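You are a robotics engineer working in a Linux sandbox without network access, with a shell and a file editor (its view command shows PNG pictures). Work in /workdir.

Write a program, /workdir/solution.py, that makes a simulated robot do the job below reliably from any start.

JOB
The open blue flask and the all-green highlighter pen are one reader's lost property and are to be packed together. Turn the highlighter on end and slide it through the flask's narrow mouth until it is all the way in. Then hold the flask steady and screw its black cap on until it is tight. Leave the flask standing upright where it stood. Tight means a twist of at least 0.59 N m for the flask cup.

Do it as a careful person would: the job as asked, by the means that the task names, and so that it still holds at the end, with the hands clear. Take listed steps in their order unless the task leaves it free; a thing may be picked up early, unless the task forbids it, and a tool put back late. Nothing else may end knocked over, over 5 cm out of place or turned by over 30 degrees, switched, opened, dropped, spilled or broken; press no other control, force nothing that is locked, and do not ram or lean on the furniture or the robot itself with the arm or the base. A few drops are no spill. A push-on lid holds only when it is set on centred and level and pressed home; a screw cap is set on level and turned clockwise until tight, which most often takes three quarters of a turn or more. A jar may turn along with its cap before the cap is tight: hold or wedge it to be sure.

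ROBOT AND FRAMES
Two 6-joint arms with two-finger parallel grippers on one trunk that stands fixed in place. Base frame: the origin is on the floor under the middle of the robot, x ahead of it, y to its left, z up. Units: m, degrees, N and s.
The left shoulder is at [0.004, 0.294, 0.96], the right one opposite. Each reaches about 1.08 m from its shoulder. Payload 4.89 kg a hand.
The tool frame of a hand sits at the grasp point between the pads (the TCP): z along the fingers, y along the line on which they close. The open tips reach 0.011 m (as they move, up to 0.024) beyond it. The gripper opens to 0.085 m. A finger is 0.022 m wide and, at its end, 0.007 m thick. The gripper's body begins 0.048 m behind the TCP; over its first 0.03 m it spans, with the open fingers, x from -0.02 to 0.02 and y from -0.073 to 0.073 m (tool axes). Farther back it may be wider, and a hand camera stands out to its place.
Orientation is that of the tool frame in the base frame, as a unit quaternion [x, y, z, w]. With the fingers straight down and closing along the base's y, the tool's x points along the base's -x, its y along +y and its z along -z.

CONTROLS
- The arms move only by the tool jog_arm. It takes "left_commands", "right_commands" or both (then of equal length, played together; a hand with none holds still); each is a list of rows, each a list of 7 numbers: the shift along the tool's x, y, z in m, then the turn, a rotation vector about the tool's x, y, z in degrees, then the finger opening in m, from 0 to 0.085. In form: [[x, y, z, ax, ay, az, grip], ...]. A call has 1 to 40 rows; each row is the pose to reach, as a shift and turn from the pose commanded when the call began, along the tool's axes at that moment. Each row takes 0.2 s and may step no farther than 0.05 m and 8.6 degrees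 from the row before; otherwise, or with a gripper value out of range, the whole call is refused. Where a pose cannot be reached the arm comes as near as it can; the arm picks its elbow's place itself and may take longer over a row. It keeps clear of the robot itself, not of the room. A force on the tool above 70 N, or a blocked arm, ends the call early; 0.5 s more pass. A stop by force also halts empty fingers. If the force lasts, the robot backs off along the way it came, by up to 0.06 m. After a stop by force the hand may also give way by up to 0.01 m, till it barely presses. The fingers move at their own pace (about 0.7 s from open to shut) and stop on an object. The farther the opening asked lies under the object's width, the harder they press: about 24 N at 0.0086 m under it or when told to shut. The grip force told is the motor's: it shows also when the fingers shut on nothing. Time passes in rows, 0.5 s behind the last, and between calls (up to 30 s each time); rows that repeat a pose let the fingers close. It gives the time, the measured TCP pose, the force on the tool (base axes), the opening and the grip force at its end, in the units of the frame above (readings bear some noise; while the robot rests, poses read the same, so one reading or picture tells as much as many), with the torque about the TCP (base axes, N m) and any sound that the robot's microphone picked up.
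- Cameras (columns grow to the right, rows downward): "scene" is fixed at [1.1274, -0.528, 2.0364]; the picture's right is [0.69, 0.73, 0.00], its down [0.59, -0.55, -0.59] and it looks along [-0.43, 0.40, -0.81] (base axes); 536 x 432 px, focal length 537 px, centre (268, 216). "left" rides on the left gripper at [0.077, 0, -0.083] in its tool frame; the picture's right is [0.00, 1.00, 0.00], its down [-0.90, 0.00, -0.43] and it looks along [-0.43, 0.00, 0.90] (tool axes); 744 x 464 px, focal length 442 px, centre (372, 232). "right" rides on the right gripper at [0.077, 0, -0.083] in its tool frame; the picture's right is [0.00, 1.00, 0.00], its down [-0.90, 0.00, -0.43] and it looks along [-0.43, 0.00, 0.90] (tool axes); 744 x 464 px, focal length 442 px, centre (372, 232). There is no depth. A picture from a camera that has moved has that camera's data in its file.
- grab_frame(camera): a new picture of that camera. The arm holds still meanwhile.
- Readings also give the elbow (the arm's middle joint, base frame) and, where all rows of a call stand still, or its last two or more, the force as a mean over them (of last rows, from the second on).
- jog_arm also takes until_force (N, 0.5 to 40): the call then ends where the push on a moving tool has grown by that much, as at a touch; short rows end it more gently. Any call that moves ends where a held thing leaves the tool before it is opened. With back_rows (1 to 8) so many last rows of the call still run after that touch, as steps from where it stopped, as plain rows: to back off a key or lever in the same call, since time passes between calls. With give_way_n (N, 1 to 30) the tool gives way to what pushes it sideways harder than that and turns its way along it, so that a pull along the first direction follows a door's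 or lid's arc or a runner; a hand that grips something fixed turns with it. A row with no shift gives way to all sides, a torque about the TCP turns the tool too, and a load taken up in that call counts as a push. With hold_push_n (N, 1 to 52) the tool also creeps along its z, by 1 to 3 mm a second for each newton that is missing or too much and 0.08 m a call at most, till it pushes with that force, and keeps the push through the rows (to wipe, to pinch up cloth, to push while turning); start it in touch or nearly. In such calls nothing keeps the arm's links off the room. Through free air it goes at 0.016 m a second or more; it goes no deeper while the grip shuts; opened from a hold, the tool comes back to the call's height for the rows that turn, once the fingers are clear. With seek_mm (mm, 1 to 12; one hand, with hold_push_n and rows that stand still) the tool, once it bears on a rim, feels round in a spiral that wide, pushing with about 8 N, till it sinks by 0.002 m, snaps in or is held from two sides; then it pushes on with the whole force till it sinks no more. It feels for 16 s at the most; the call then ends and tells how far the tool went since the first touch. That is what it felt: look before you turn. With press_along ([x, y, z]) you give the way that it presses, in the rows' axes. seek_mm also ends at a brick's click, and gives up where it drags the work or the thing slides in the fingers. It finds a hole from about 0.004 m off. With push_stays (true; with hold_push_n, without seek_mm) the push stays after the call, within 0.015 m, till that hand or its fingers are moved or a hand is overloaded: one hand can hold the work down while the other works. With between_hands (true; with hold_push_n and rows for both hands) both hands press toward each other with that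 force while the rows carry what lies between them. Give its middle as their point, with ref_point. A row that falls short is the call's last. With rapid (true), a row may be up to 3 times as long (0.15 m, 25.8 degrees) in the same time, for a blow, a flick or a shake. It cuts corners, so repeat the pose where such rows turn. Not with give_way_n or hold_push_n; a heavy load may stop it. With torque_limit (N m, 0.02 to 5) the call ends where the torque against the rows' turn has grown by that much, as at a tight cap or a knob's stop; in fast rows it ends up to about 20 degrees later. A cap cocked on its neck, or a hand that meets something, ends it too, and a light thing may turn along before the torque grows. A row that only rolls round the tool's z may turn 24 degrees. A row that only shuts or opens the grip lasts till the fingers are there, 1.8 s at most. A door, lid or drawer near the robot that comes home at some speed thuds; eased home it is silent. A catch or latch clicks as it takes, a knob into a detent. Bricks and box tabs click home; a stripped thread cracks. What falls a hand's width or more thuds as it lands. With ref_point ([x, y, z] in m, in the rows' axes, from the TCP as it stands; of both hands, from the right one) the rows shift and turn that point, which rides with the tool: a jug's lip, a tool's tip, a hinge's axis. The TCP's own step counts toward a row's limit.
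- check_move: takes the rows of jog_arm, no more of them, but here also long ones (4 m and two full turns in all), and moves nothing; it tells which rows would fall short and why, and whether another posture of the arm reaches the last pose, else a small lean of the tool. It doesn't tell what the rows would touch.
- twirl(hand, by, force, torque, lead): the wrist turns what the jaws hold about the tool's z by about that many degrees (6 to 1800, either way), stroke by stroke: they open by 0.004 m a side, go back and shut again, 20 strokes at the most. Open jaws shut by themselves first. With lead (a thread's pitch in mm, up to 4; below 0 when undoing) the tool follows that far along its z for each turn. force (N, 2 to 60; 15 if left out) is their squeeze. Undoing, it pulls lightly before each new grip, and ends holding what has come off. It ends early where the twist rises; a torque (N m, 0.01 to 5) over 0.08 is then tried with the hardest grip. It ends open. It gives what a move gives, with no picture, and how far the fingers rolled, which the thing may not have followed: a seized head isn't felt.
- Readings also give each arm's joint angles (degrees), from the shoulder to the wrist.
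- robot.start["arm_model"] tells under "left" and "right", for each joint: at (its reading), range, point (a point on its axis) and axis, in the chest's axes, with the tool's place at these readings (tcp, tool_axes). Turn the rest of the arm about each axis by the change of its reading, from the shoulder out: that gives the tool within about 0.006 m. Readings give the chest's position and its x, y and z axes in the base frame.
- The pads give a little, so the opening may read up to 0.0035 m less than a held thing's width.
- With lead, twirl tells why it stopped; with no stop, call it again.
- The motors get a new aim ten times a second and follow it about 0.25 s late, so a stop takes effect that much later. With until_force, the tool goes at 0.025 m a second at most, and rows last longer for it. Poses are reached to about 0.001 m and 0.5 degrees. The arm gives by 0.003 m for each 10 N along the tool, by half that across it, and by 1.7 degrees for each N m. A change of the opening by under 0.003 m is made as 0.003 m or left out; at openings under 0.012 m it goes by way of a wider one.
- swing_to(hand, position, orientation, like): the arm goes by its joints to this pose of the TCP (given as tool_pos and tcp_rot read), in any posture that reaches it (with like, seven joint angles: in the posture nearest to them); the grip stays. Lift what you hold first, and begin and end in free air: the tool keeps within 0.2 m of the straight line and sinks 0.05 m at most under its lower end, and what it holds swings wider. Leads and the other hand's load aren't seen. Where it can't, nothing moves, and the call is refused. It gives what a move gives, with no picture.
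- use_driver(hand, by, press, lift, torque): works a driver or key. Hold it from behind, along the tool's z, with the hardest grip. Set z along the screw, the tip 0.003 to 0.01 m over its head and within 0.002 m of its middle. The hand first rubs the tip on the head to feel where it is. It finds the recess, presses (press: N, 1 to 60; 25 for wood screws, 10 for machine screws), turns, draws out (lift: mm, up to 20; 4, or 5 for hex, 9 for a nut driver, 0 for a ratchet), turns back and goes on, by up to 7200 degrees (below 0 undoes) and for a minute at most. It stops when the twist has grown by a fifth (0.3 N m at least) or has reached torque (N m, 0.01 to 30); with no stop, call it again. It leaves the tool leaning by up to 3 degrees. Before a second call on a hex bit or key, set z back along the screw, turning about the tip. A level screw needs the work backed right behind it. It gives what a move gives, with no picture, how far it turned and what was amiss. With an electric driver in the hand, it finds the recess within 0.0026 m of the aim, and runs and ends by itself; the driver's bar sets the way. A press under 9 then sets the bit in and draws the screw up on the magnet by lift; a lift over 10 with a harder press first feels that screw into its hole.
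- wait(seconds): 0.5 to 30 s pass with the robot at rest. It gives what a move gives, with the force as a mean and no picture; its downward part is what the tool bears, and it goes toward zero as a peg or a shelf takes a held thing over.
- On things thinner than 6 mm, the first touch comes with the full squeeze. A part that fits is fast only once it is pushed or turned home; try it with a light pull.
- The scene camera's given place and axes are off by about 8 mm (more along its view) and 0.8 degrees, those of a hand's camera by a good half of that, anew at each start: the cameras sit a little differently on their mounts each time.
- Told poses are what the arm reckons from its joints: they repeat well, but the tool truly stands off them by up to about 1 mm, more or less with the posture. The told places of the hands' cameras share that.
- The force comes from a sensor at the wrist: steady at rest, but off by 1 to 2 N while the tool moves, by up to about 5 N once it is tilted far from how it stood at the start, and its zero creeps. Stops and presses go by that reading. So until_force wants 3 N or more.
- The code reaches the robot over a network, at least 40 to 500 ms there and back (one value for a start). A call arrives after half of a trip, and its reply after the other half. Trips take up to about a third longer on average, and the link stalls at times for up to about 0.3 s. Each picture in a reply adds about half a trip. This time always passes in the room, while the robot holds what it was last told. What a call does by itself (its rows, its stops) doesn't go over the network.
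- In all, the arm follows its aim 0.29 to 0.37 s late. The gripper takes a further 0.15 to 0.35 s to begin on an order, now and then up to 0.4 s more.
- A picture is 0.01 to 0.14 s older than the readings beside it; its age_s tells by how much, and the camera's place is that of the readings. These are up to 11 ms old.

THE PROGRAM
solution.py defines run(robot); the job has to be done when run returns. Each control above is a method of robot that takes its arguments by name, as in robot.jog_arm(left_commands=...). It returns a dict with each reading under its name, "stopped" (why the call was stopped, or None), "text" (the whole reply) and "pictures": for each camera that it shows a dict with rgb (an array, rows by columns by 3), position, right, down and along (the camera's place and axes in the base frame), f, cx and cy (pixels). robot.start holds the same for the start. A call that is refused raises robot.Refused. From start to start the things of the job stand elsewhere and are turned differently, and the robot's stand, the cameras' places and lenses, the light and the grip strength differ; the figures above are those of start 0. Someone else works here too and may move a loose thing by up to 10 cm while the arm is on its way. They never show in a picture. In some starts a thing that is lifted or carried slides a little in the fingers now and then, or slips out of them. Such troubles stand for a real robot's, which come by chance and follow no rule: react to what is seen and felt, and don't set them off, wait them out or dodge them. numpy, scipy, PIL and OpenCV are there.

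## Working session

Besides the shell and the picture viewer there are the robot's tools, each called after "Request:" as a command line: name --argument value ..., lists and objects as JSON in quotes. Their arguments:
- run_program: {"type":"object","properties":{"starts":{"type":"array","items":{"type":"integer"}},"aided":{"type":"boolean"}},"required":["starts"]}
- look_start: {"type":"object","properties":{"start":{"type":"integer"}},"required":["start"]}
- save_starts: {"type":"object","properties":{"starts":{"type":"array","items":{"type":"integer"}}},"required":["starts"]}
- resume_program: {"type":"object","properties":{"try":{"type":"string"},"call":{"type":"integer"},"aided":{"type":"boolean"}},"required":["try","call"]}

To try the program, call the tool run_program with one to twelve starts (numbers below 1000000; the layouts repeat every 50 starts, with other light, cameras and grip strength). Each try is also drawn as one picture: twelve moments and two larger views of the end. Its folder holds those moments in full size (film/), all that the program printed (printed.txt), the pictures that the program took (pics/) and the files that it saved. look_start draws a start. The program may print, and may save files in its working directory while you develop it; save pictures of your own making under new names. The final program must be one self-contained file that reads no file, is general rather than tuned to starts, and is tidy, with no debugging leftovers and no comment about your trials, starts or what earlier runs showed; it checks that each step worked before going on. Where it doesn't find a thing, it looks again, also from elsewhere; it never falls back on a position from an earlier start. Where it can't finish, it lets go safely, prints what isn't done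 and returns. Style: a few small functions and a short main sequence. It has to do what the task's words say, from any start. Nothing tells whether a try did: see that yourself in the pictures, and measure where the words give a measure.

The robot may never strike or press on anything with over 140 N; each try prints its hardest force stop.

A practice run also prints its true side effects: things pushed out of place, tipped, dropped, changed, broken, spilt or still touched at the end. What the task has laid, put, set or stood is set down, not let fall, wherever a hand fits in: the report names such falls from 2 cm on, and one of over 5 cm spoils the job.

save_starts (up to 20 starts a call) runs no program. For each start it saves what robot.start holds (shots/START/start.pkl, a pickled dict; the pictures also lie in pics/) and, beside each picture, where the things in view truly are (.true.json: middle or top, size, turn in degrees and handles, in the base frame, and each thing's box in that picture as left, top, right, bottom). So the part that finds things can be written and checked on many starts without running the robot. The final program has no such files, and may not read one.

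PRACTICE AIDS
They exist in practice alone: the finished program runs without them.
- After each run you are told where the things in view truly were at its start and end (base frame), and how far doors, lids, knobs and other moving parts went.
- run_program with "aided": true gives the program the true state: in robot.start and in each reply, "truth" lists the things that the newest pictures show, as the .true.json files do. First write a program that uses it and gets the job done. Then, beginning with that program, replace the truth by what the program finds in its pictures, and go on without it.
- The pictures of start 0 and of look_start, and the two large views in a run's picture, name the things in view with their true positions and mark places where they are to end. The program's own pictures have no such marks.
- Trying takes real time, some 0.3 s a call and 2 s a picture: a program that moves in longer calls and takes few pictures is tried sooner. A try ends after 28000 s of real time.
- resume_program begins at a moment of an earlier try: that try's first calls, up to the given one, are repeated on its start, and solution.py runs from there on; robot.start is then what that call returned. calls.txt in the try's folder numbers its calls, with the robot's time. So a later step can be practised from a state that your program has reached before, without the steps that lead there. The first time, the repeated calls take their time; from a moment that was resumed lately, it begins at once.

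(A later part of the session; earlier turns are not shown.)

View /workdir/runs/016_start12/film.png

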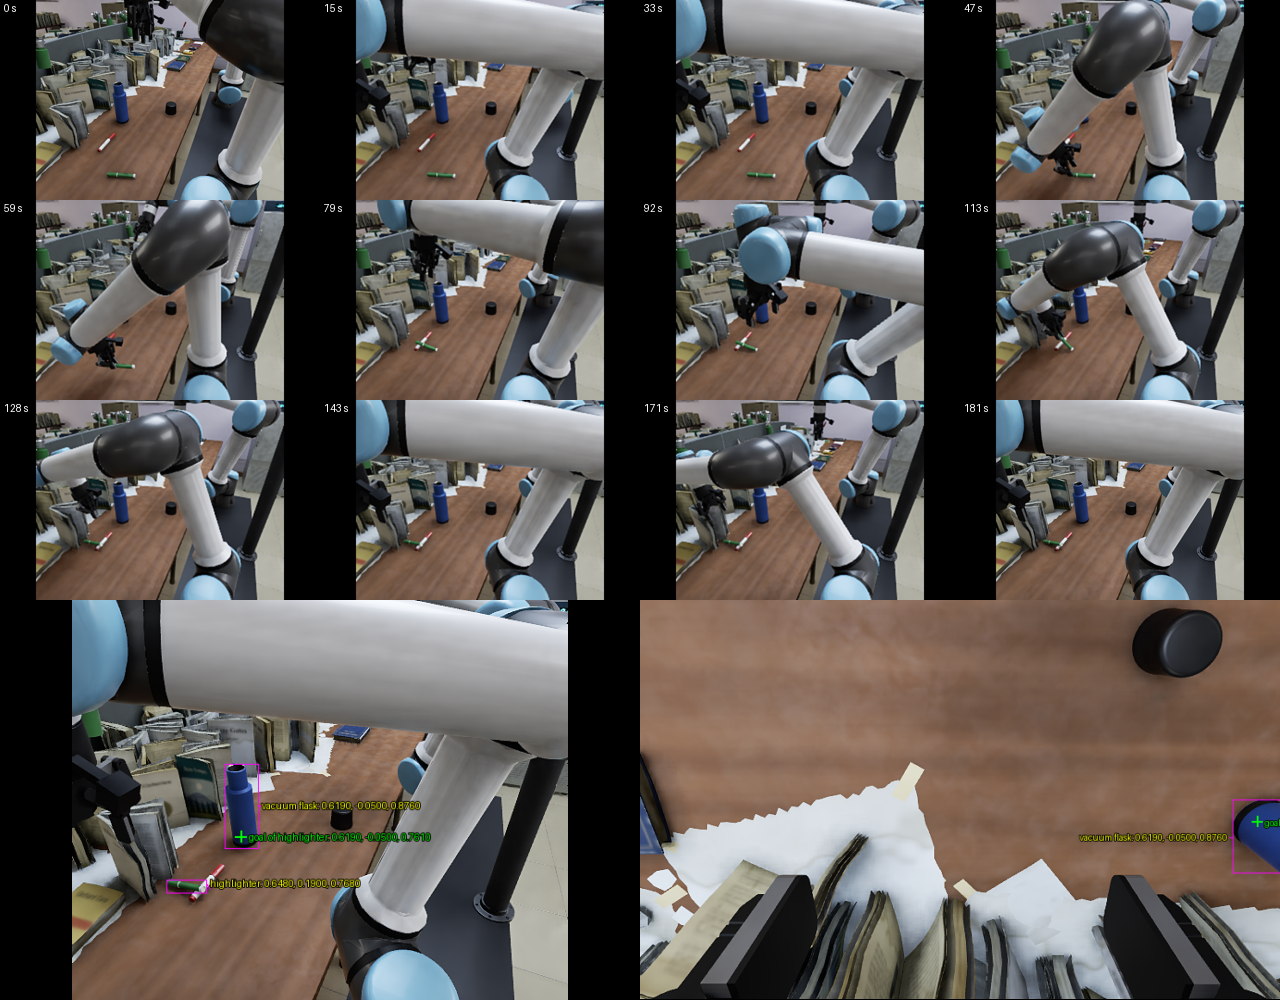

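```bash
cd /workdir; cat parts/a_sight.py
```

```text
"""Slide the green highlighter into the blue flask, then screw the flask's black cap on tight.

The left hand carries the highlighter and steadies the flask. The right hand watches the flask and handles the cap.
A hand's pose is (x, y, z, yaw, pitch): pitch 0 points the fingers down, pitch 90 points them level along the yaw.
"""
import copy
from collections import namedtuple

import cv2
import numpy as np
from scipy.spatial.transform import Rotation

TABLE = 0.75
FLASK_HEIGHT, CAP_HEIGHT = 0.253, 0.066
PEN_RADIUS, PEN_GREEN_LENGTH = 0.0085, 0.111
UP = np.array([0.0, 0.0, 1.0])


class Trouble(Exception):
    """A step did not go as it should."""


def require(condition, complaint):
    if not condition:
        raise Trouble(complaint)


def heading(yaw):
    return np.array([np.cos(np.radians(yaw)), np.sin(np.radians(yaw)), 0.0])


def bearing(vector):
    return np.degrees(np.arctan2(vector[1], vector[0]))


def tool_axes(yaw, pitch):
    return Rotation.from_euler("ZY", np.stack([yaw, -pitch], -1), degrees=True).as_matrix() * [-1, 1, -1]


# ---------------------------------------------------------------- seeing

def rings(*profile):
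    """Points on a turned solid, given as (radius, height) pairs."""
    return np.array([radius * heading(yaw) + height * UP for radius, height in profile for yaw in range(0, 360, 4)])


# Each contour is a convex solid with the mix of red, green and blue that rises on crossing its outline outwards.
Shape = namedtuple("Shape", "name colour contours")
FLASK = Shape("flask", "blue", [(rings((0.038, 0.013), (0.038, 0.190), (0.0355, 0.194)), (1, 0, -1)),
                                (rings((0.0273, 0.21), (0.0273, 0.2523), (0.0263, 0.2533)), (1, 0, -1)),
                                (rings((0.0248, 0.2532)), (-1, 0, 1)),
                                (rings((0.0226, 0.2522)), (1, 0, 0))])
CAP = Shape("cap", "black", [(rings((0.0375, 0.001), (0.0375, 0.011), (0.0342, 0.0583), (0.0327, 0.0618),
                                    (0.0292, 0.0633)), (1, 0, -0.5))])
PEN = Shape("highlighter", "green", [])

# How far a fit may stray: the thing's shift and turn, then the camera's shift and turn on its mount.
ON_TABLE = np.r_[0.1, 0.1, np.zeros(10)]
LOOSE_MOUNT = np.r_[np.zeros(6), [0.004] * 3, [0.008] * 3]


class View:
    """A picture with its camera."""

    def __init__(self, picture):
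        self.rgb = cv2.GaussianBlur(picture["rgb"].astype(np.float32), (0, 0), 1.0)
        self.origin = np.array(picture["position"])
        self.axes = np.array([picture["right"], picture["down"], picture["along"]]).T
        self.focal, self.centre = picture["f"], np.array([picture["cx"], picture["cy"]]) - 0.5

    def remounted(self, change):
        view = copy.copy(self)
        view.origin = self.origin + self.axes @ change[:3]
        view.axes = self.axes @ Rotation.from_rotvec(change[3:]).as_matrix()
        return view

    def project(self, points):
        local = (points - self.origin) @ self.axes
        return self.centre + self.focal * local[:, :2] / np.maximum(local[:, 2:], 0.01)

    def cast(self, pixels, height):
        """Where the rays of these pixels meet a level plane."""
        rays = np.c_[(pixels - self.centre) / self.focal, np.ones(len(pixels))] @ self.axes.T
        return self.origin + rays * (height - self.origin[2]) / np.minimum(rays[:, 2:], -1e-3)

    def mask(self, colour):
        red, green, blue = self.rgb.transpose(2, 0, 1) + 4
        wood = (red > 1.12 * green) & (red > 1.3 * blue) & (green > 0.9 * blue)
        level = np.median(red[wood]) if wood.any() else 100
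        masks = {"wood": wood,
                 "blue": (blue > 1.4 * red) & (blue > 1.25 * green),
                 "green": (green > 1.15 * red) & (green > 1.2 * blue),
                 "black": (red - blue < 0.2 * level) & (np.maximum(red, blue) < 0.8 * level) & (blue < 1.4 * red)}
        return masks[colour].astype(np.uint8)

    def fill(self, pixels):
        hull = cv2.convexHull(np.rint(pixels).astype(np.int32))
        return cv2.fillConvexPoly(np.zeros(self.rgb.shape[:2], np.uint8), hull, 1)

    def wood_round(self, region):
        """The share of table top in a band round a region."""
        band = cv2.dilate(region, np.ones((13, 13))) > cv2.dilate(region, np.ones((5, 5)))
        return self.mask("wood")[band].mean() if band.any() else 0.0


def blobs(mask, least):
    count, labels, stats, _ = cv2.connectedComponentsWithStats(mask)
    return [np.argwhere(labels == k)[:, ::-1] for k in range(1, count) if stats[k, cv2.CC_STAT_AREA] >= least]


def in_workspace(place):
    return 0.12 < place[0] < 1.05 and abs(place[1]) < 0.9


def match_silhouette(view, solid, region, place):
    """Slides a solid over the table till it covers a region best; gives the overlap and the place."""
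    def overlap(at):
        pixels = view.project(solid + at)
        shown = view.fill(pixels)
        cut_off = max(0, cv2.contourArea(cv2.convexHull(pixels.astype(np.float32))) - np.count_nonzero(shown))
        return np.count_nonzero(shown & region) / (np.count_nonzero(shown | region) + 0.3 * cut_off)

    for step in (0.04, 0.02, 0.01, 0.005, 0.002):
        place = max((place + step * np.array([i, j, 0]) for i in (0, -1, 1) for j in (0, -1, 1)), key=overlap)
    return overlap(place), place


def spot_upright(view, shape):
    """Yields (score, place) for each blob that could be the shape standing on the table."""
    solid = np.vstack([points[::3] for points, _ in shape.contours])
    middle = solid[:, 2].max() / 2
    for pixels in blobs(cv2.morphologyEx(view.mask(shape.colour), cv2.MORPH_OPEN, np.ones((3, 3))), 100):
        place = view.cast(pixels.mean(0)[None], TABLE + middle)[0] - middle * UP
        if in_workspace(place):
            overlap, place = match_silhouette(view, solid, view.fill(pixels), place)
            wood = view.wood_round(view.fill(view.project(solid + place)))
            yield overlap * (wood if shape is CAP else 0.7 + 0.3 * wood), place


def spot_pen(view):
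    """Yields (score, middle and yaw) for each green blob that could be the highlighter lying on the table."""
    gap = int(0.008 * view.focal / (view.origin[2] - TABLE)) // 2 * 2 + 3
    for pixels in blobs(cv2.morphologyEx(view.mask("green"), cv2.MORPH_CLOSE, np.ones((gap, gap))), 25):
        points = view.cast(pixels, TABLE + PEN_RADIUS)
        middle = points.mean(0)
        if in_workspace(middle):
            _, spread, axes = np.linalg.svd(points - middle, full_matrices=False)
            length, width = spread[:2] * np.sqrt(12 / len(points))
            likeness = 1 - 8 * abs(length - PEN_GREEN_LENGTH) - 20 * abs(width - 2 * PEN_RADIUS)
            yield likeness * (0.6 + 0.4 * view.wood_round(view.fill(pixels))), np.r_[middle, bearing(axes[0])]


def spot(views, shape):
    """The rough places of a thing in these views, the likeliest first."""
    found = [hit for view in views for hit in (spot_pen(view) if shape is PEN else spot_upright(view, shape))]
    return [place for score, place in sorted(found, key=lambda hit: -hit[0]) if score > 0.45]


def placed(points, pose):
    return Rotation.from_rotvec(pose[3:6]).apply(points) + pose[:3]


def outline(view, points, pose):
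    """Evenly spread points of a solid that lie on its outline in a view."""
    pixels = view.project(placed(points, pose))
    hull = cv2.convexHull(pixels.astype(np.float32), returnPoints=False)[:, 0]
    hull = np.r_[hull, hull[0]]
    way = np.r_[0, np.cumsum(np.linalg.norm(np.diff(pixels[hull], axis=0), axis=1))]
    stations = np.linspace(0, way[-1], 120, endpoint=False)
    return np.stack([np.interp(stations, way, values) for values in points[hull].T], 1)


def edges(view, contour, pose, span):
    """Looks across a contour's outline for edges; gives the solid's points, their edge pixels and the normals."""
    points = outline(view, contour[0], pose)
    pixels = view.project(placed(points, pose))
    tangents = np.roll(pixels, -1, 0) - np.roll(pixels, 1, 0)
    normals = tangents[:, ::-1] * [1, -1] / (np.linalg.norm(tangents, axis=1, keepdims=True) + 1e-9)
    offsets = np.arange(-span - 1, span + 1.1, 0.25)
    grid = (pixels[:, None] + offsets[:, None] * normals[:, None]).astype(np.float32)
    profiles = cv2.remap(view.rgb @ np.float32(contour[1]), grid, None, cv2.INTER_LINEAR, borderValue=np.nan)
    slopes = np.nan_to_num(profiles[:, 8:] - profiles[:, :-8])
    peaks = slopes.max(1)
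    weights = np.maximum(slopes - 0.8 * peaks[:, None], 1e-9)
    shifts = weights @ offsets[4:-4] / weights.sum(1)
    clear = (peaks > max(4, 0.35 * np.percentile(peaks, 80))) & (np.abs(shifts) < span - 0.5)
    return points[clear], (pixels + shifts[:, None] * normals)[clear], normals[clear]


def misses(views, marks, state):
    """By how many pixels a shape misses the edges that were found, view by view."""
    return [np.concatenate([np.sum((view.remounted(state[6:]).project(placed(points, state)) - pixels) * normals, 1)
                            for points, pixels, normals in found]) for view, found in zip(views, marks)]


def fit(views, shape, place, freedom=ON_TABLE, spans=(20, 10, 5, 3)):
    """Fits a shape to its edges; gives its pose, the camera's change and the share of edges met in the worst view."""
    guess = np.r_[place, np.zeros(12 - len(place))]
    scales = np.diag(freedom)[freedom > 0]
    state, strays = guess, np.zeros(len(scales))
    for span in spans:
        marks = [[edges(view.remounted(state[6:]), contour, state, span) for contour in shape.contours] for view in views]
        for _ in range(4):
            miss = np.concatenate(misses(views, marks, state))
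            slopes = np.array([np.concatenate(misses(views, marks, state + 1e-3 * scale)) - miss for scale in scales]) / 1e-3
            weighted = slopes / (span ** 2 / 2 + 18 * miss ** 2)
            strays -= np.linalg.solve(weighted @ slopes.T + np.eye(len(scales)), weighted @ miss + strays)
            state = guess + strays @ scales
    met = min(np.sum(np.abs(miss) < 1.2) for miss in misses(views, marks, state))
    return state[:6], state[6:], met / (120 * len(shape.contours))
```

```bash
cd /workdir; cat parts/b_arm.py
```

```text
# ---------------------------------------------------------------- moving

OPEN = 0.085
TRAVEL = 1.10
UPPER_ARM, FOREARM, SIDE_STEP, WRIST, HAND = 0.425, 0.392, 0.1333, 0.0997, 0.242
JOINT_RANGE = np.array([[-170, -95, 2, -66, 5, -175], [170, 112, 164, 273, 170, 175]])
CAMERA = np.array([0.077, 0.0, -0.083])

# Bodies are covered with balls (x, y, z, radius); those of the hand are given in the tool's axes.
HAND_BALLS = np.array([(0, 0.047, 0, 0.013), (0, -0.047, 0, 0.013), (0, 0.05, -0.05, 0.026), (0, -0.05, -0.05, 0.026),
                       (0, 0, -0.085, 0.04), (0, 0, -0.13, 0.04), (0, 0, -0.18, 0.042), (0, 0, -HAND, 0.058),
                       (*CAMERA, 0.032), (-0.04, 0, -0.09, 0.022)])
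TRUNK_BALLS = np.array([(0, 0, z, 0.06) for z in np.arange(0.85, 1.7, 0.08)]
                       + [(0.06, y, z, 0.08) for y in (-0.42, 0.42) for z in (0.86, 0.96)])
FLASK_BALLS = np.array([(0, 0, z, 0.04) for z in np.arange(0.03, 0.19, 0.03)] + [(0, 0, 0.232, 0.032)])
CAP_BALLS = np.array([(0, 0, 0.03, 0.045)])
NO_BALLS = np.zeros((0, 4))


def path_through(poses, step=0.03, turn=7.0):
    """Short steps along straight lines through these poses, with a halt at each."""
    path = []
    for start, goal in zip(poses, poses[1:]):
        change = goal - start
        count = int(max(np.linalg.norm(change[:3]) / step, np.linalg.norm(change[3:]) / turn)) + 1
        path += [*np.linspace(start, goal, count + 1)[1:], goal]


def viewpoint(target, yaw, pitch, distance, slant, aside=0):
    """The pose from which the hand's camera sees a target: so far away, so many degrees down and right of its axis."""
    sight = Rotation.from_euler("YX", [-slant, -aside], degrees=True).apply(UP)
    return np.r_[target - tool_axes(yaw, pitch) @ (CAMERA + distance * sight), yaw, pitch]


def fan(yaw, step, limit=180):
    """Yaws to both sides of one, the nearest first."""
    return [yaw + turn for turn in sorted(range(-(limit // step) * step, limit + 1, step), key=abs)]


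def shifted(pose, shift):
    return np.r_[pose[:3] + shift, pose[3:]]


def drawn_back(pose, distance):
    return shifted(pose, -distance * tool_axes(*pose[3:])[:, 2])


def raised(pose, height):
    return np.r_[pose[:2], max(pose[2], height), pose[3:]]


def gap_between(balls, others):
    balls = balls.reshape(-1, 1, 4)
    return np.min(np.linalg.norm(balls[..., :3] - others[:, :3], axis=2) - balls[..., 3] - others[:, 3])


class Arm:
    """One arm with its gripper and its camera."""

    def __init__(self, robot, side):
        self.robot, self.side = robot, side
        self.mirror = 1 if side == "right" else -1
        self.base = np.array([0.06, -0.42 * self.mirror, 0.96])
        self.grip, self.load, self.mount = OPEN, NO_BALLS, np.zeros(6)
        self.take(robot.start)

    def take(self, reply):
        self.reply = reply
        self.axes = Rotation.from_quat(self.read("tcp_rot")).as_matrix()
        joints = self.read("joint angles")
        rough_yaw = self.mirror * (joints[0] - joints[6])
        yaw = rough_yaw + (bearing(self.axes[:, 1]) - 90 - rough_yaw + 180) % 360 - 180
        self.pose = np.r_[self.read("tool_pos"), yaw, np.degrees(np.arctan2(-self.axes[2, 0], -self.axes[2, 2]))]

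    def read(self, name):
        return np.array(self.reply[f"{self.side}_{name}"])

    def look(self):
        return View(self.robot.grab_frame(camera=self.side)["pictures"][self.side]).remounted(self.mount)

    def outward(self, place):
        """The yaw that points from the arm's base to a place."""
        return bearing(place[:3] - self.base)

    def commands(self, path):
        turns = Rotation.from_matrix(self.axes.T @ tool_axes(path[:, 3], path[:, 4])).as_rotvec(degrees=True)
        rows = np.c_[(path[:, :3] - self.pose[:3]) @ self.axes, turns, np.full(len(path), self.grip)]
        return {f"{self.side}_commands": rows.tolist()}

    def move(self, *goals, step=0.03, **options):
        """Moves through the goals; tells whether the last was reached with no stop."""
        path = np.vstack([path_through([self.pose, *goals], step), goals[-1]])
        for part in np.array_split(path, len(path) // 25 + 1):
            self.take(self.robot.jog_arm(**self.commands(part), **options))
            if self.reply["stopped"]:
                return False
        return bool(np.all(np.abs(self.pose - goals[-1]) < [0.004, 0.004, 0.004, 2, 2]))

    def reach(self, *goals, **options):
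        require(self.move(*goals, **options), f"the {self.side} hand was stopped short")

    def roll(self, angle, rows=3, **options):
        """Turns the hand about its fingers' line, clockwise as seen from the wrist."""
        command = [[0, 0, 0, 0, 0, angle * min(1, row / 2), self.grip] for row in range(1, rows + 1)]
        self.take(self.robot.jog_arm(**{f"{self.side}_commands": command}, **options))

        """Drives the fingers; gives the opening at which they come to rest."""
        self.grip = opening
        self.roll(0, rows=6)
        return self.read("width")

    def posture(self, path):
        """The joint angles at each pose of a path and the balls that cover the arm there."""
        axes = tool_axes(path[:, 3], path[:, 4])
        x, y, z = axes.transpose(2, 0, 1)
        wrist = path[:, :3] - HAND * z - self.base
        with np.errstate(invalid="ignore"):
            pan = np.arctan2(wrist[:, 1], wrist[:, 0]) - self.mirror * np.arcsin(SIDE_STEP / np.hypot(*wrist.T[:2]))
            out = np.stack([np.cos(pan), np.sin(pan), 0 * pan], 1)
            side = np.cross(UP, out)
            link = np.cross(z, side) / np.linalg.norm(np.cross(z, side), axis=1, keepdims=True)
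            knuckle = wrist - WRIST * link
            far, high = np.sum(knuckle * out, 1), knuckle[:, 2]
            bend = np.arccos((far ** 2 + high ** 2 - UPPER_ARM ** 2 - FOREARM ** 2) / (2 * UPPER_ARM * FOREARM))
        lean = np.arctan2(far, high) - np.arctan2(FOREARM * np.sin(bend), UPPER_ARM + FOREARM * np.cos(bend))
        joints = [self.mirror * pan, lean, bend, lean + bend + np.arctan2(link[:, 2], np.sum(link * out, 1)),
                  np.arccos(self.mirror * np.sum(z * side, 1)),
                  self.mirror * np.arctan2(np.sum(y * link, 1), -np.sum(x * link, 1))]
        elbow = UPPER_ARM * (np.sin(lean)[:, None] * out + np.cos(lean)[:, None] * UP)
        aside = self.mirror * SIDE_STEP * side
        links = np.vstack([np.linspace(aside, elbow + aside, 6), np.linspace(elbow, knuckle - aside, 6), [knuckle]])
        hand = np.vstack([HAND_BALLS, self.load])
        centres = np.vstack([links + self.base, path[:, :3] + np.einsum("nij,kj->kni", axes, hand[:, :3])])
        radii = np.r_[np.full(len(links), 0.06), hand[:, 3]]
        return np.degrees(joints).T, np.dstack([centres, np.outer(radii, np.ones(len(path)))])

    def balls(self, *poses):
        return self.posture(np.array(poses or [self.pose]))[1].reshape(-1, 4)

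    def clearance(self, path, obstacles):
        """The least gap along a path; a degree left at a joint counts as 2 mm."""
        joints, balls = self.posture(path)
        if np.isnan(joints).any() or np.abs(np.diff(joints, axis=0)).max(initial=0) > 40:
            return -1.0
        slack = 0.002 * min((joints - JOINT_RANGE[0]).min(), (JOINT_RANGE[1] - joints).min())
        table = np.min(balls[..., 2] - balls[..., 3]) - TABLE + 0.02
        return min(slack, table, gap_between(balls[10:], TRUNK_BALLS), gap_between(balls, obstacles))

    def routes(self, goal):
        """Ways to a pose: over the top of everything, by way of the arm's hub, or lower down."""
        height = max(TRAVEL, min(self.pose[2], goal[2]))
        hub = np.r_[0.48, -0.3 * self.mirror, 1.2, 15 * self.mirror, 0]
        return [[raised(self.pose, height), raised(goal, height), goal],
                [raised(self.pose, height), hub, raised(goal, height), goal],
                [raised(self.pose, 0.87), hub, raised(goal, 0.87), goal]]

    def allowed(self, path):
        rows = path[np.linspace(0, len(path) - 1, min(len(path), 40)).astype(int)]
        return f"{self.side} hand would fall short" not in self.robot.check_move(**self.commands(rows))

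    def go(self, options, obstacles, work_obstacles=None):
        """Picks the first roomy one of several moves, each a list of poses, goes to its beginning and returns it."""
        plans = []
        for order, poses in enumerate(options):
            work = path_through([poses[0], *poses])
            room = min(0.03, self.clearance(work, obstacles if work_obstacles is None else work_obstacles))
            for rank, route in enumerate(self.routes(poses[0]) if room > 0 else []):
                way = path_through([self.pose, *route])
                gap = min(room, self.clearance(way[2:], obstacles) + 0.01)
                if gap > 0:
                    plans.append((gap - 0.012 * rank - 0.012 * order / len(options), route, poses, np.vstack([way, work])))
        for _, route, poses, path in sorted(plans, key=lambda plan: -plan[0])[:25]:
            if self.allowed(path):
                self.reach(*route)
                return poses
        raise Trouble(f"the {self.side} hand finds no clear way")
```

```bash
cd /workdir; cat parts/c_job.py
```

```text
# ---------------------------------------------------------------- the job

PEN_LEAN = 20
PEN_OPENING = 0.04
CAP_GRIP = 0.034
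CAP_SLID_ON = TABLE + 0.204
FLASK_GRIP = 0.13
SCREWING_REACH = 0.81
TIGHT = 0.8
SWEEP = [(0.35, 0.0), (0.7, 0.0), (0.7, -0.35), (0.35, -0.35), (0.45, -0.6), (0.5, 0.25)]


def apart(one, other):
    return np.linalg.norm(one[:2] - other[:2])


def measure(view, shape):
    """The exact place of a thing in a near view, or None."""
    for place in spot([view], shape)[:2]:
        if shape is PEN:
            return place
        pose, _, share = fit([view], shape, place)
        note("measure", shape.name, pose[:3], share)
        if share > 0.35:
            return pose[:3]
    return None


class Job:
    """Both arms, and what is known of the things on the table."""

    def __init__(self, robot):
        self.robot = robot
        self.left, self.right = Arm(robot, "left"), Arm(robot, "right")
        self.set_down_at = {}
        views = [View(picture) for picture in robot.start["pictures"].values()]
        self.places = {shape.name: found[0] for shape in (FLASK, CAP, PEN) if (found := spot(views, shape))}

    def obstacles(self, arm, but=None):
        balls = [(self.left if arm is self.right else self.right).balls()]
        for shape, cover in ((FLASK, FLASK_BALLS), (CAP, CAP_BALLS)):
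            if shape is not but and shape.name in self.places:
                balls.append(cover + np.r_[self.places[shape.name], 0])
        return np.vstack(balls)

    def go(self, arm, options, touching=None, keep_out=NO_BALLS):
        return arm.go(options, self.obstacles(arm), np.vstack([self.obstacles(arm, but=touching), keep_out]))

    def park(self, arm):
        self.go(arm, [[np.r_[0.42, -0.5 * arm.mirror, 1.18, 0, 0]]])

    def look_down_on(self, arm, target):
        self.go(arm, [[viewpoint(target, yaw, pitch, 0.47, 20)]
                      for pitch in (0, 20, -20) for yaw in fan(arm.outward(target), 45)])
        return arm.look()

    def leads(self, shape, arm):
        """Yields places where a thing may be: where it last was, where the room's camera shows it, then a sweep."""
        if shape.name in self.places:
            yield self.places[shape.name]
        self.park(arm)
        yield from spot([View(self.robot.grab_frame(camera="scene")["pictures"]["scene"])], shape)[:2]
        for x, y in SWEEP:
            yield from spot([self.look_down_on(arm, np.array([x, y * arm.mirror, TABLE]))], shape)[:1]

    def find(self, shape, arm):
        for lead in self.leads(shape, arm):
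            for _ in range(3):
                place = measure(self.look_down_on(arm, lead[:3] + (0.12 * UP if shape is FLASK else 0)), shape)
                if place is None:
                    break
                if apart(place, lead) < 0.05:
                    self.places[shape.name] = place
                    return place
                lead = place
        raise Trouble(f"the {shape.name} is not to be seen")

    def see_again(self, shape, arm):
        """Measures a thing from where the hand stands; gives its new place."""
        place = measure(arm.look(), shape)
        require(place is not None, f"the {shape.name} is no longer where it was")
        self.places[shape.name] = place
        return place

    def calibrate(self):
        """Learns how the right camera sits on its mount, from views of the flask's mouth from three sides."""
        arm, flask, views = self.right, self.places["flask"], []
        mouth = flask + FLASK_HEIGHT * UP
        for turn, slant, aside in ((120, 14, 25), (0, 7, 0), (-120, 14, -25)):
            self.go(arm, [[viewpoint(mouth, arm.outward(flask) + turn * part, pitch, 0.21 + pitch / 400, slant, aside)]
                          for part in (1, 0.7, 0.4) for pitch in (0, 15, 30, 45)])
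            views.append(arm.look())
        pose, change, share = fit(views, FLASK, flask, ON_TABLE + LOOSE_MOUNT, (30, 20, 10, 5, 3))
        note("calibrate", pose[:3], change, share)
        require(share > 0.5, "the views of the flask do not agree")
        self.places["flask"], arm.mount = pose[:3], arm.mount + change

    def watch_flask(self, aside=0):
        """Stands the right hand aside, with its camera on the flask."""
        flask = self.places["flask"]
        self.go(self.right, [[viewpoint(flask + 0.16 * UP, yaw, pitch, 0.45, 14, aside)]
                             for pitch in (30, 45) for yaw in fan(75, 20, 100)], keep_out=[(*flask[:2], 1.12, 0.1)])

    def approach(self, arm, shape, camera, options):
        """Takes a hand to the beginning of a move at a thing, and looks that the thing is still there."""
        for _ in range(4):
            before = self.places[shape.name]
            poses = self.go(arm, options(before), touching=shape)
            place = self.see_again(shape, camera)
            if apart(place, before) < 0.012 and (shape is not PEN or abs(np.sin(np.radians(place[3] - before[3]))) < 0.06):
                return [shifted(pose, place[:3] - before[:3]) for pose in poses]
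        raise Trouble(f"the {shape.name} does not stay put")

    def grasp(self, arm, shape, poses, widths):
        """Feels its way through the poses and shuts the fingers on a thing."""
        arm.reach(*poses[:-1])
        arm.reach(poses[-1], until_force=4)
        width = arm.set_grip(0.0)
        note("grasp", shape.name, width)
        require(widths[0] < width < widths[1], f"the fingers missed the {shape.name}")
        self.set_down_at[arm.side] = arm.pose

    def release(self, arm):
        """Opens the fingers where they are and takes the hand clear."""
        self.set_down_at.pop(arm.side, None)
        arm.load = NO_BALLS
        arm.set_grip(PEN_OPENING if arm.read("width") < 0.03 else OPEN)
        arm.move(drawn_back(arm.pose, 0.07), step=0.015)
        self.park(arm)
        arm.set_grip(OPEN)

    def let_go(self):
        """Sets down whatever the hands hold, where it was taken up, and parks them."""
        for arm in (self.right, self.left):
            if arm.side in self.set_down_at and arm.read("width") > 0.008:
                pose = self.set_down_at[arm.side]
                if apart(pose, arm.pose) > 0.002 and arm.load is NO_BALLS:
                    self.slide_flask(pose)
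                elif arm.load is not NO_BALLS:
                    self.go(arm, [[shifted(pose, 0.03 * UP)]])
                    arm.move(pose, until_force=3)
            self.release(arm)

    def get_bearings(self):
        self.park(self.left)
        self.find(FLASK, self.right)
        self.calibrate()

    def pen_grips(self, pen):
        """The leaning fingers take the pen beside its middle, so that its longer end hangs down once they are raised."""
        options = []
        for yaw in sorted(pen[3] + np.arange(-360, 361, 180), key=lambda yaw: abs(yaw - self.left.outward(pen))):
            grip = np.r_[(pen[:3] + 0.022 * heading(yaw))[:2], TABLE + 0.0278, yaw, -PEN_LEAN]
            options.append([viewpoint(pen[:3], yaw, -PEN_LEAN, 0.22, 22), drawn_back(grip, 0.03), grip])
        return options

    def pen_slides(self, flask):
        return [[np.r_[(flask - 0.0193 * heading(yaw))[:2], TABLE + FLASK_HEIGHT + height, yaw, 90 - PEN_LEAN]
                 for height in (0.13, 0.022)] for yaw in fan(self.left.outward(flask), 15, 105)]

    def pack_pen(self):
        arm = self.left
        self.park(self.right)
        self.find(PEN, arm)
        arm.set_grip(PEN_OPENING)
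        self.grasp(arm, PEN, self.approach(arm, PEN, arm, self.pen_grips), (0.012, 0.022))
        arm.look()
        arm.load = np.array([(0.94 * x, 0, 0.02 + 0.34 * x, 0.012) for x in (0.03, 0.06, 0.08)])
        arm.reach(shifted(arm.pose, 0.06 * UP), step=0.015)
        self.watch_flask()
        above, inside = self.approach(arm, FLASK, self.right, self.pen_slides)
        arm.look()
        require(arm.read("width") > 0.012, "the highlighter slipped out")
        arm.reach(above)
        arm.reach(inside, until_force=4)
        require(arm.read("width") > 0.012, "the highlighter slipped out")
        arm.look(), self.right.look()
        self.release(arm)

    def cap_grips(self, cap):
        return [[viewpoint(cap + 0.03 * UP, yaw, pitch, 0.21, 22), np.r_[cap[:2], TABLE + 0.09, yaw, pitch],
                 np.r_[cap[:2], TABLE + CAP_GRIP, yaw, pitch]]
                for pitch in (0, -10, 10, -20, 20) for yaw in fan(self.right.outward(cap), 20)]

    def take_cap(self):
        arm = self.right
        self.find(FLASK, arm)
        self.find(CAP, arm)
        self.grasp(arm, CAP, self.approach(arm, CAP, arm, self.cap_grips), (0.066, 0.08))
        self.cap_lean = arm.pose[4]
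        arm.look()
        arm.load = np.array([(0, 0, 0.005, 0.042)])
        del self.places["cap"]
        arm.reach(shifted(arm.pose, 0.06 * UP), step=0.015)

    def flask_grips(self, flask):
        grips = [np.r_[(flask - 0.005 * heading(yaw))[:2], TABLE + FLASK_GRIP, yaw, pitch]
                 for pitch in (70, 60) for yaw in fan(self.left.outward(flask), 15, 105)]
        return [[drawn_back(grip, 0.09), drawn_back(grip, 0.045), grip] for grip in grips]

    def slide_flask(self, pose):
        """Carries the held flask just above the table to where the left hand has this pose."""
        arm = self.left
        self.places["flask"] = self.places["flask"] + (pose[:3] - arm.pose[:3]) * [1, 1, 0]
        arm.reach(shifted(arm.pose, 0.004 * UP), shifted(pose, 0.004 * UP), step=0.008)
        arm.move(pose, until_force=3)

    def hold_flask(self):
        """Takes hold of the flask, and brings it nearer for the time being if the right hand can't reach over it."""
        self.watch_flask(aside=-24)
        self.see_again(FLASK, self.right)
        self.grasp(self.left, FLASK, self.approach(self.left, FLASK, self.right, self.flask_grips), (0.068, 0.08))
        flask = self.places["flask"]
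        too_far = apart(flask, self.right.base) - SCREWING_REACH
        if too_far > 0.01:
            self.slide_flask(shifted(self.left.pose, -too_far * heading(self.right.outward(flask))))
            self.calibrate()

    def set_cap_on(self):
        arm, flask = self.right, self.places["flask"]
        yaws = sorted(fan(arm.outward(flask), 20, 160), key=lambda yaw: abs(yaw - self.left.pose[3] - 30))
        self.go(arm, [[viewpoint(flask + FLASK_HEIGHT * UP, yaw, self.cap_lean, 0.18, 7),
                       *(np.r_[flask[:2], height, yaw, self.cap_lean] for height in (1.05, 0.99))] for yaw in yaws],
                touching=FLASK)
        require(arm.read("width") > 0.066, "the cap slipped out")
        view = arm.look()
        mouth, _, share = fit([view], FLASK, flask)
        cap, _, cap_share = fit([view], CAP, arm.pose[:3] - CAP_GRIP * UP, np.r_[[0.004] * 3, 0.05, 0.05, np.zeros(7)])
        note("stage", mouth[:3], share, cap[:3] - arm.pose[:3], np.degrees(cap[3:]), cap_share)
        self.places["flask"] = mouth[:3]
        above = shifted(arm.pose, mouth[:3] + (FLASK_HEIGHT + 0.01) * UP - cap[:3])
        seated = shifted(above, (CAP_SLID_ON - TABLE - FLASK_HEIGHT - 0.01) * UP)
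        arm.reach(above)
        arm.reach(above)
        arm.move(shifted(seated, -0.008 * UP), until_force=4)
        note("down", arm.pose[:3] - seated[:3])
        if arm.pose[2] > seated[2] + 0.02:
            arm.move(arm.pose, hold_push_n=10, seek_mm=6, press_along=(-UP @ arm.axes).tolist())
            note("seek", arm.pose[:3] - seated[:3])
            arm.move(np.r_[arm.pose[:2], seated[2] - 0.008, arm.pose[3:]], until_force=4)
            note("down", arm.pose[:3] - seated[:3])
        if arm.pose[2] > seated[2] + 0.006:
            arm.move(shifted(above, 0.03 * UP), step=0.01)
            raise Trouble("the cap did not slide over the neck")
        del self.set_down_at["right"]
        arm.load = NO_BALLS
        self.ease_off()

    def ease_off(self):
        """Takes the push off the cap, then opens the fingers."""
        arm = self.right
        arm.move(shifted(arm.pose, 0.0003 * max(arm.read("wrist_force")[2], 0) * UP))
        arm.set_grip(OPEN)

    def regrip_cap(self):
        """Winds the open hand back as far as it goes and takes the cap again; gives the torque felt with no load."""
        arm = self.right
        start = np.r_[self.places["flask"][:2], CAP_SLID_ON + CAP_GRIP - 0.002, arm.pose[3] + arm.read("joint angles")[6] + 160, 0]
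        arm.reach(start)
        arm.reach(start)
        idle = arm.read("ft_torque")[2]
        require(0.066 < arm.set_grip(0.0) < 0.08, "the fingers missed the cap")
        return idle

    def turn_cap(self, angle, push):
        arm = self.right
        arm.roll(angle, hold_push_n=push)
        note("turn", arm.pose, arm.read("ft_torque"), arm.read("wrist_force"), [t.get('yaw') for t in arm.reply.get('truth', []) if 'flask' in t['name']])
        require(not arm.reply["stopped"], "the right hand was stopped while turning")
        return arm.read("ft_torque")[2]

    def screw_cap(self):
        arm = self.right
        for _ in range(4):
            idle, twist = self.regrip_cap(), 0
            while twist < 0.18 and arm.read("joint angles")[6] < 110:
                twist = self.turn_cap(12, 8) - idle
            while 0.18 <= twist < TIGHT and arm.read("joint angles")[6] < 165:
                twist = self.turn_cap(3, 30) - idle
            self.ease_off()
            if twist >= TIGHT:
                return
        raise Trouble("the cap does not get tight")

    def close_flask(self):
        self.take_cap()
        self.hold_flask()
        self.set_cap_on()
        self.screw_cap()
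        self.let_go()


def run(robot):
    job = Job(robot)
    steps = [("finding the flask", job.get_bearings),
             ("putting the highlighter in the flask", job.pack_pen),
             ("screwing the cap on tight", job.close_flask)]
    for number, (name, step) in enumerate(steps):
        for _ in range(3):
            try:
                step()
                break
            except (Trouble, robot.Refused) as trouble:
                print(f"Trouble with {name}: {trouble}")
                job.let_go()
        else:
            print("Not done:", "; ".join(name for name, _ in steps[number:]))
            return
    print("Done: the highlighter is in the flask and the cap is tight.")
```

```bash
cd /workdir; cat parts/z_dev.py; cat mk.sh; cat rep.py; cat sheet.py; ls; ls runs | tail -20
```

```text
import pickle, sys, traceback
np.set_printoptions(precision=4, suppress=True, linewidth=200)
LOG = []
NOTES = open('notes.txt', 'w')
CLOCK = [0, 0]
def note(*a):
    print(f"[{CLOCK[1]}|{CLOCK[0]:.0f}]", *[np.round(x, 4) if isinstance(x, (float, np.floating, np.ndarray)) else x for x in a], file=NOTES, flush=True)
class Spy:
    def __init__(s, robot):
        s.robot, s.start, s.Refused, s.seen, s.rel = robot, robot.start, robot.Refused, {}, {}
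        s.last = robot.start
        s.watch(robot.start)
    def watch(s, r):
        if 'time_s' in r: CLOCK[0] = r['time_s']
        if r.get('stopped'): note('STOP', r['stopped'][:75])
        if r.get('heard'): note('HEARD', r['heard'])
        for t in r.get('truth') or []:
            n = t['name']
            if n not in ('highlighter', 'vacuum flask', 'flask cup', 'marker pen'): continue
            c = np.array(t['centre']); side = 'left' if n == 'highlighter' else 'right'
            st = np.r_[c, t.get('tilt') or 0]
            if f'{side}_tool_pos' in r and n in ('highlighter', 'flask cup'):
                R = Rotation.from_quat(r[f'{side}_tcp_rot']).as_matrix(); rel = R.T @ (c - r[f'{side}_tool_pos'])
                if np.linalg.norm(rel) < 0.07 and 0.008 < r[f'{side}_width'] < (0.022 if side == 'left' else 0.079):
                    if n not in s.rel or np.abs(rel - s.rel[n]).max() > 0.0016:
                        note('  T held', n, rel * 1000, 'tilt', t.get('tilt'), 'pitch', round(np.degrees(np.arctan2(-R[2, 0], -R[2, 2])), 1), 'z', c[2]); s.rel[n] = rel
                    s.seen[n] = st
                    continue
                s.rel.pop(n, None)
            if n not in s.seen or np.abs(st - s.seen[n])[:3].max() > 0.0015 or abs(st[3] - s.seen[n][3]) > 1.5:
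                note('  T', 'MOVED' if n in s.seen else 'at', n, c, 'yaw', t.get('yaw'), 'tilt', t.get('tilt'), *(['from', s.seen[n][:3], 'L', r.get('left_tool_pos'), 'R', r.get('right_tool_pos')] if n in s.seen else [])); s.seen[n] = st
    def __getattr__(s, name):
        def call(**kw):
            CLOCK[1] += 1
            r = getattr(s.robot, name)(**kw)
            if name == 'check_move':
                bad = [k for k in r if 'fall short' in k]
                if bad: note('check_move no:', str(r[bad[0]])[:170])
                return r
            s.watch(r)
            if name == 'grab_frame':
                fr = [f.name for f in traceback.extract_stack()[:-1] if f.name not in ('look', 'run', 'inner', '<module>') and f.name[0]!='_'][-3:]
                LOG.append(dict(tag=f'{CLOCK[1]} ' + '/'.join(fr), cam=kw['camera'], pic=r['pictures'][kw['camera']], truth=r.get('truth'),
                                reply={k: v for k, v in s.last.items() if k not in ('pictures', 'arm_model')}, mount=JOB[0].right.mount.copy() if JOB else None))
            else: s.last = r
            return r
        return call
JOB = []
_init = Job.__init__
def _spy_init(self, robot):
    _init(self, robot); JOB[:] = [self]
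Job.__init__ = _spy_init
_go = Arm.go
def _spy_go(self, *a, **k):
    p = _go(self, *a, **k); note('go', self.side, traceback.extract_stack()[-3].name, np.round(p[0], 3)); return p
Arm.go = _spy_go
inner = run
_T = Trouble.__init__
def _spy_T(self, *a):
    _T(self, *a); note('TROUBLE', *a)
Trouble.__init__ = _spy_T
def run(robot):
    try:
        inner(Spy(robot))
    finally:
        pickle.dump(LOG, open('log.pkl', 'wb'))
cd /workdir; cat parts/a_sight.py parts/b_arm.py parts/c_job.py parts/z_dev.py > solution.py; python -c "import ast;ast.parse(open('solution.py').read())"
import sys,glob,re,numpy as np
a=int(sys.argv[1]); b=int(sys.argv[2]) if len(sys.argv)>2 else 9999
for d in sorted(glob.glob('runs/*_start*')):
    n=int(d[5:].split('_')[0])
    if not a<=n<=b: continue
    print('==',d)
    try: L=open(d+'/notes.txt').read().split('\n')
    except: continue
    tq=[];held={};turns=0;fy=[]
    for l in L:
        if ' turn ' in l:
            g=re.findall(r'\[([^\]]*)\]',l); tq.append(float(g[2].split()[2])); z=float(g[1].split()[2]); turns+=1; fy.append(g[4]); z0=z if turns==1 else z0
        elif 'T held' in l:
            k=l.split('held ')[1][:5]
            if k in held and not turns: print('  ',l[:130])
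            held[k]=1
        elif re.search(r'MOVED|TROUBLE|seek|check_move|stage|down \[|NOTE',l) and not ('MOVED highlighter' in l and '0.819' in l) and not (turns and 'flask cup' in l): print('  ',re.sub(' +',' ',l)[:190])
        if 'grasp' in l: held={k:v for k,v in held.items()}
    if tq: print('   turns',turns,'z',z0,z,'T',tq[-9:],'yaw',fy[0],'->',fy[-1])
import sys,pickle
from PIL import Image,ImageDraw
L=pickle.load(open(sys.argv[1]+'/log.pkl','rb'))
if len(sys.argv)>2: L=L[int(sys.argv[2]):int(sys.argv[3])]
w,h=496,310; n=len(L); c=4
W=Image.new('RGB',(w*c,h*((n+c-1)//c)))
for i,l in enumerate(L):
    im=Image.fromarray(l['pic']['rgb']); im.thumbnail((w,h)); ImageDraw.Draw(im).text((4,4),f"{i} {l['tag']} {l['cam']}",fill='yellow'); W.paste(im,((i%c)*w,(i//c)*h))
W.save('m.png')
__pycache__
caps.pkl
dev.py
kin.py
m.png
m1.png
m2.png
m_hand.png
m_scene0.png
m_scene10.png
m_scene20.png
mk.sh
parts
pics
plan.py
rep.py
runs
sheet.py
shots
show.py
solution.py
start0
t2.py
t3.py
tplan.py
vis0.py
vis1.py
009_start8
009_start9
010_start0
011_start0
012_start0
013_start0
014_start3
015_start3
016_start0
016_start1
016_start10
016_start11
016_start12
016_start2
016_start4
016_start5
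016_start6
016_start7
016_start8
016_start9
```

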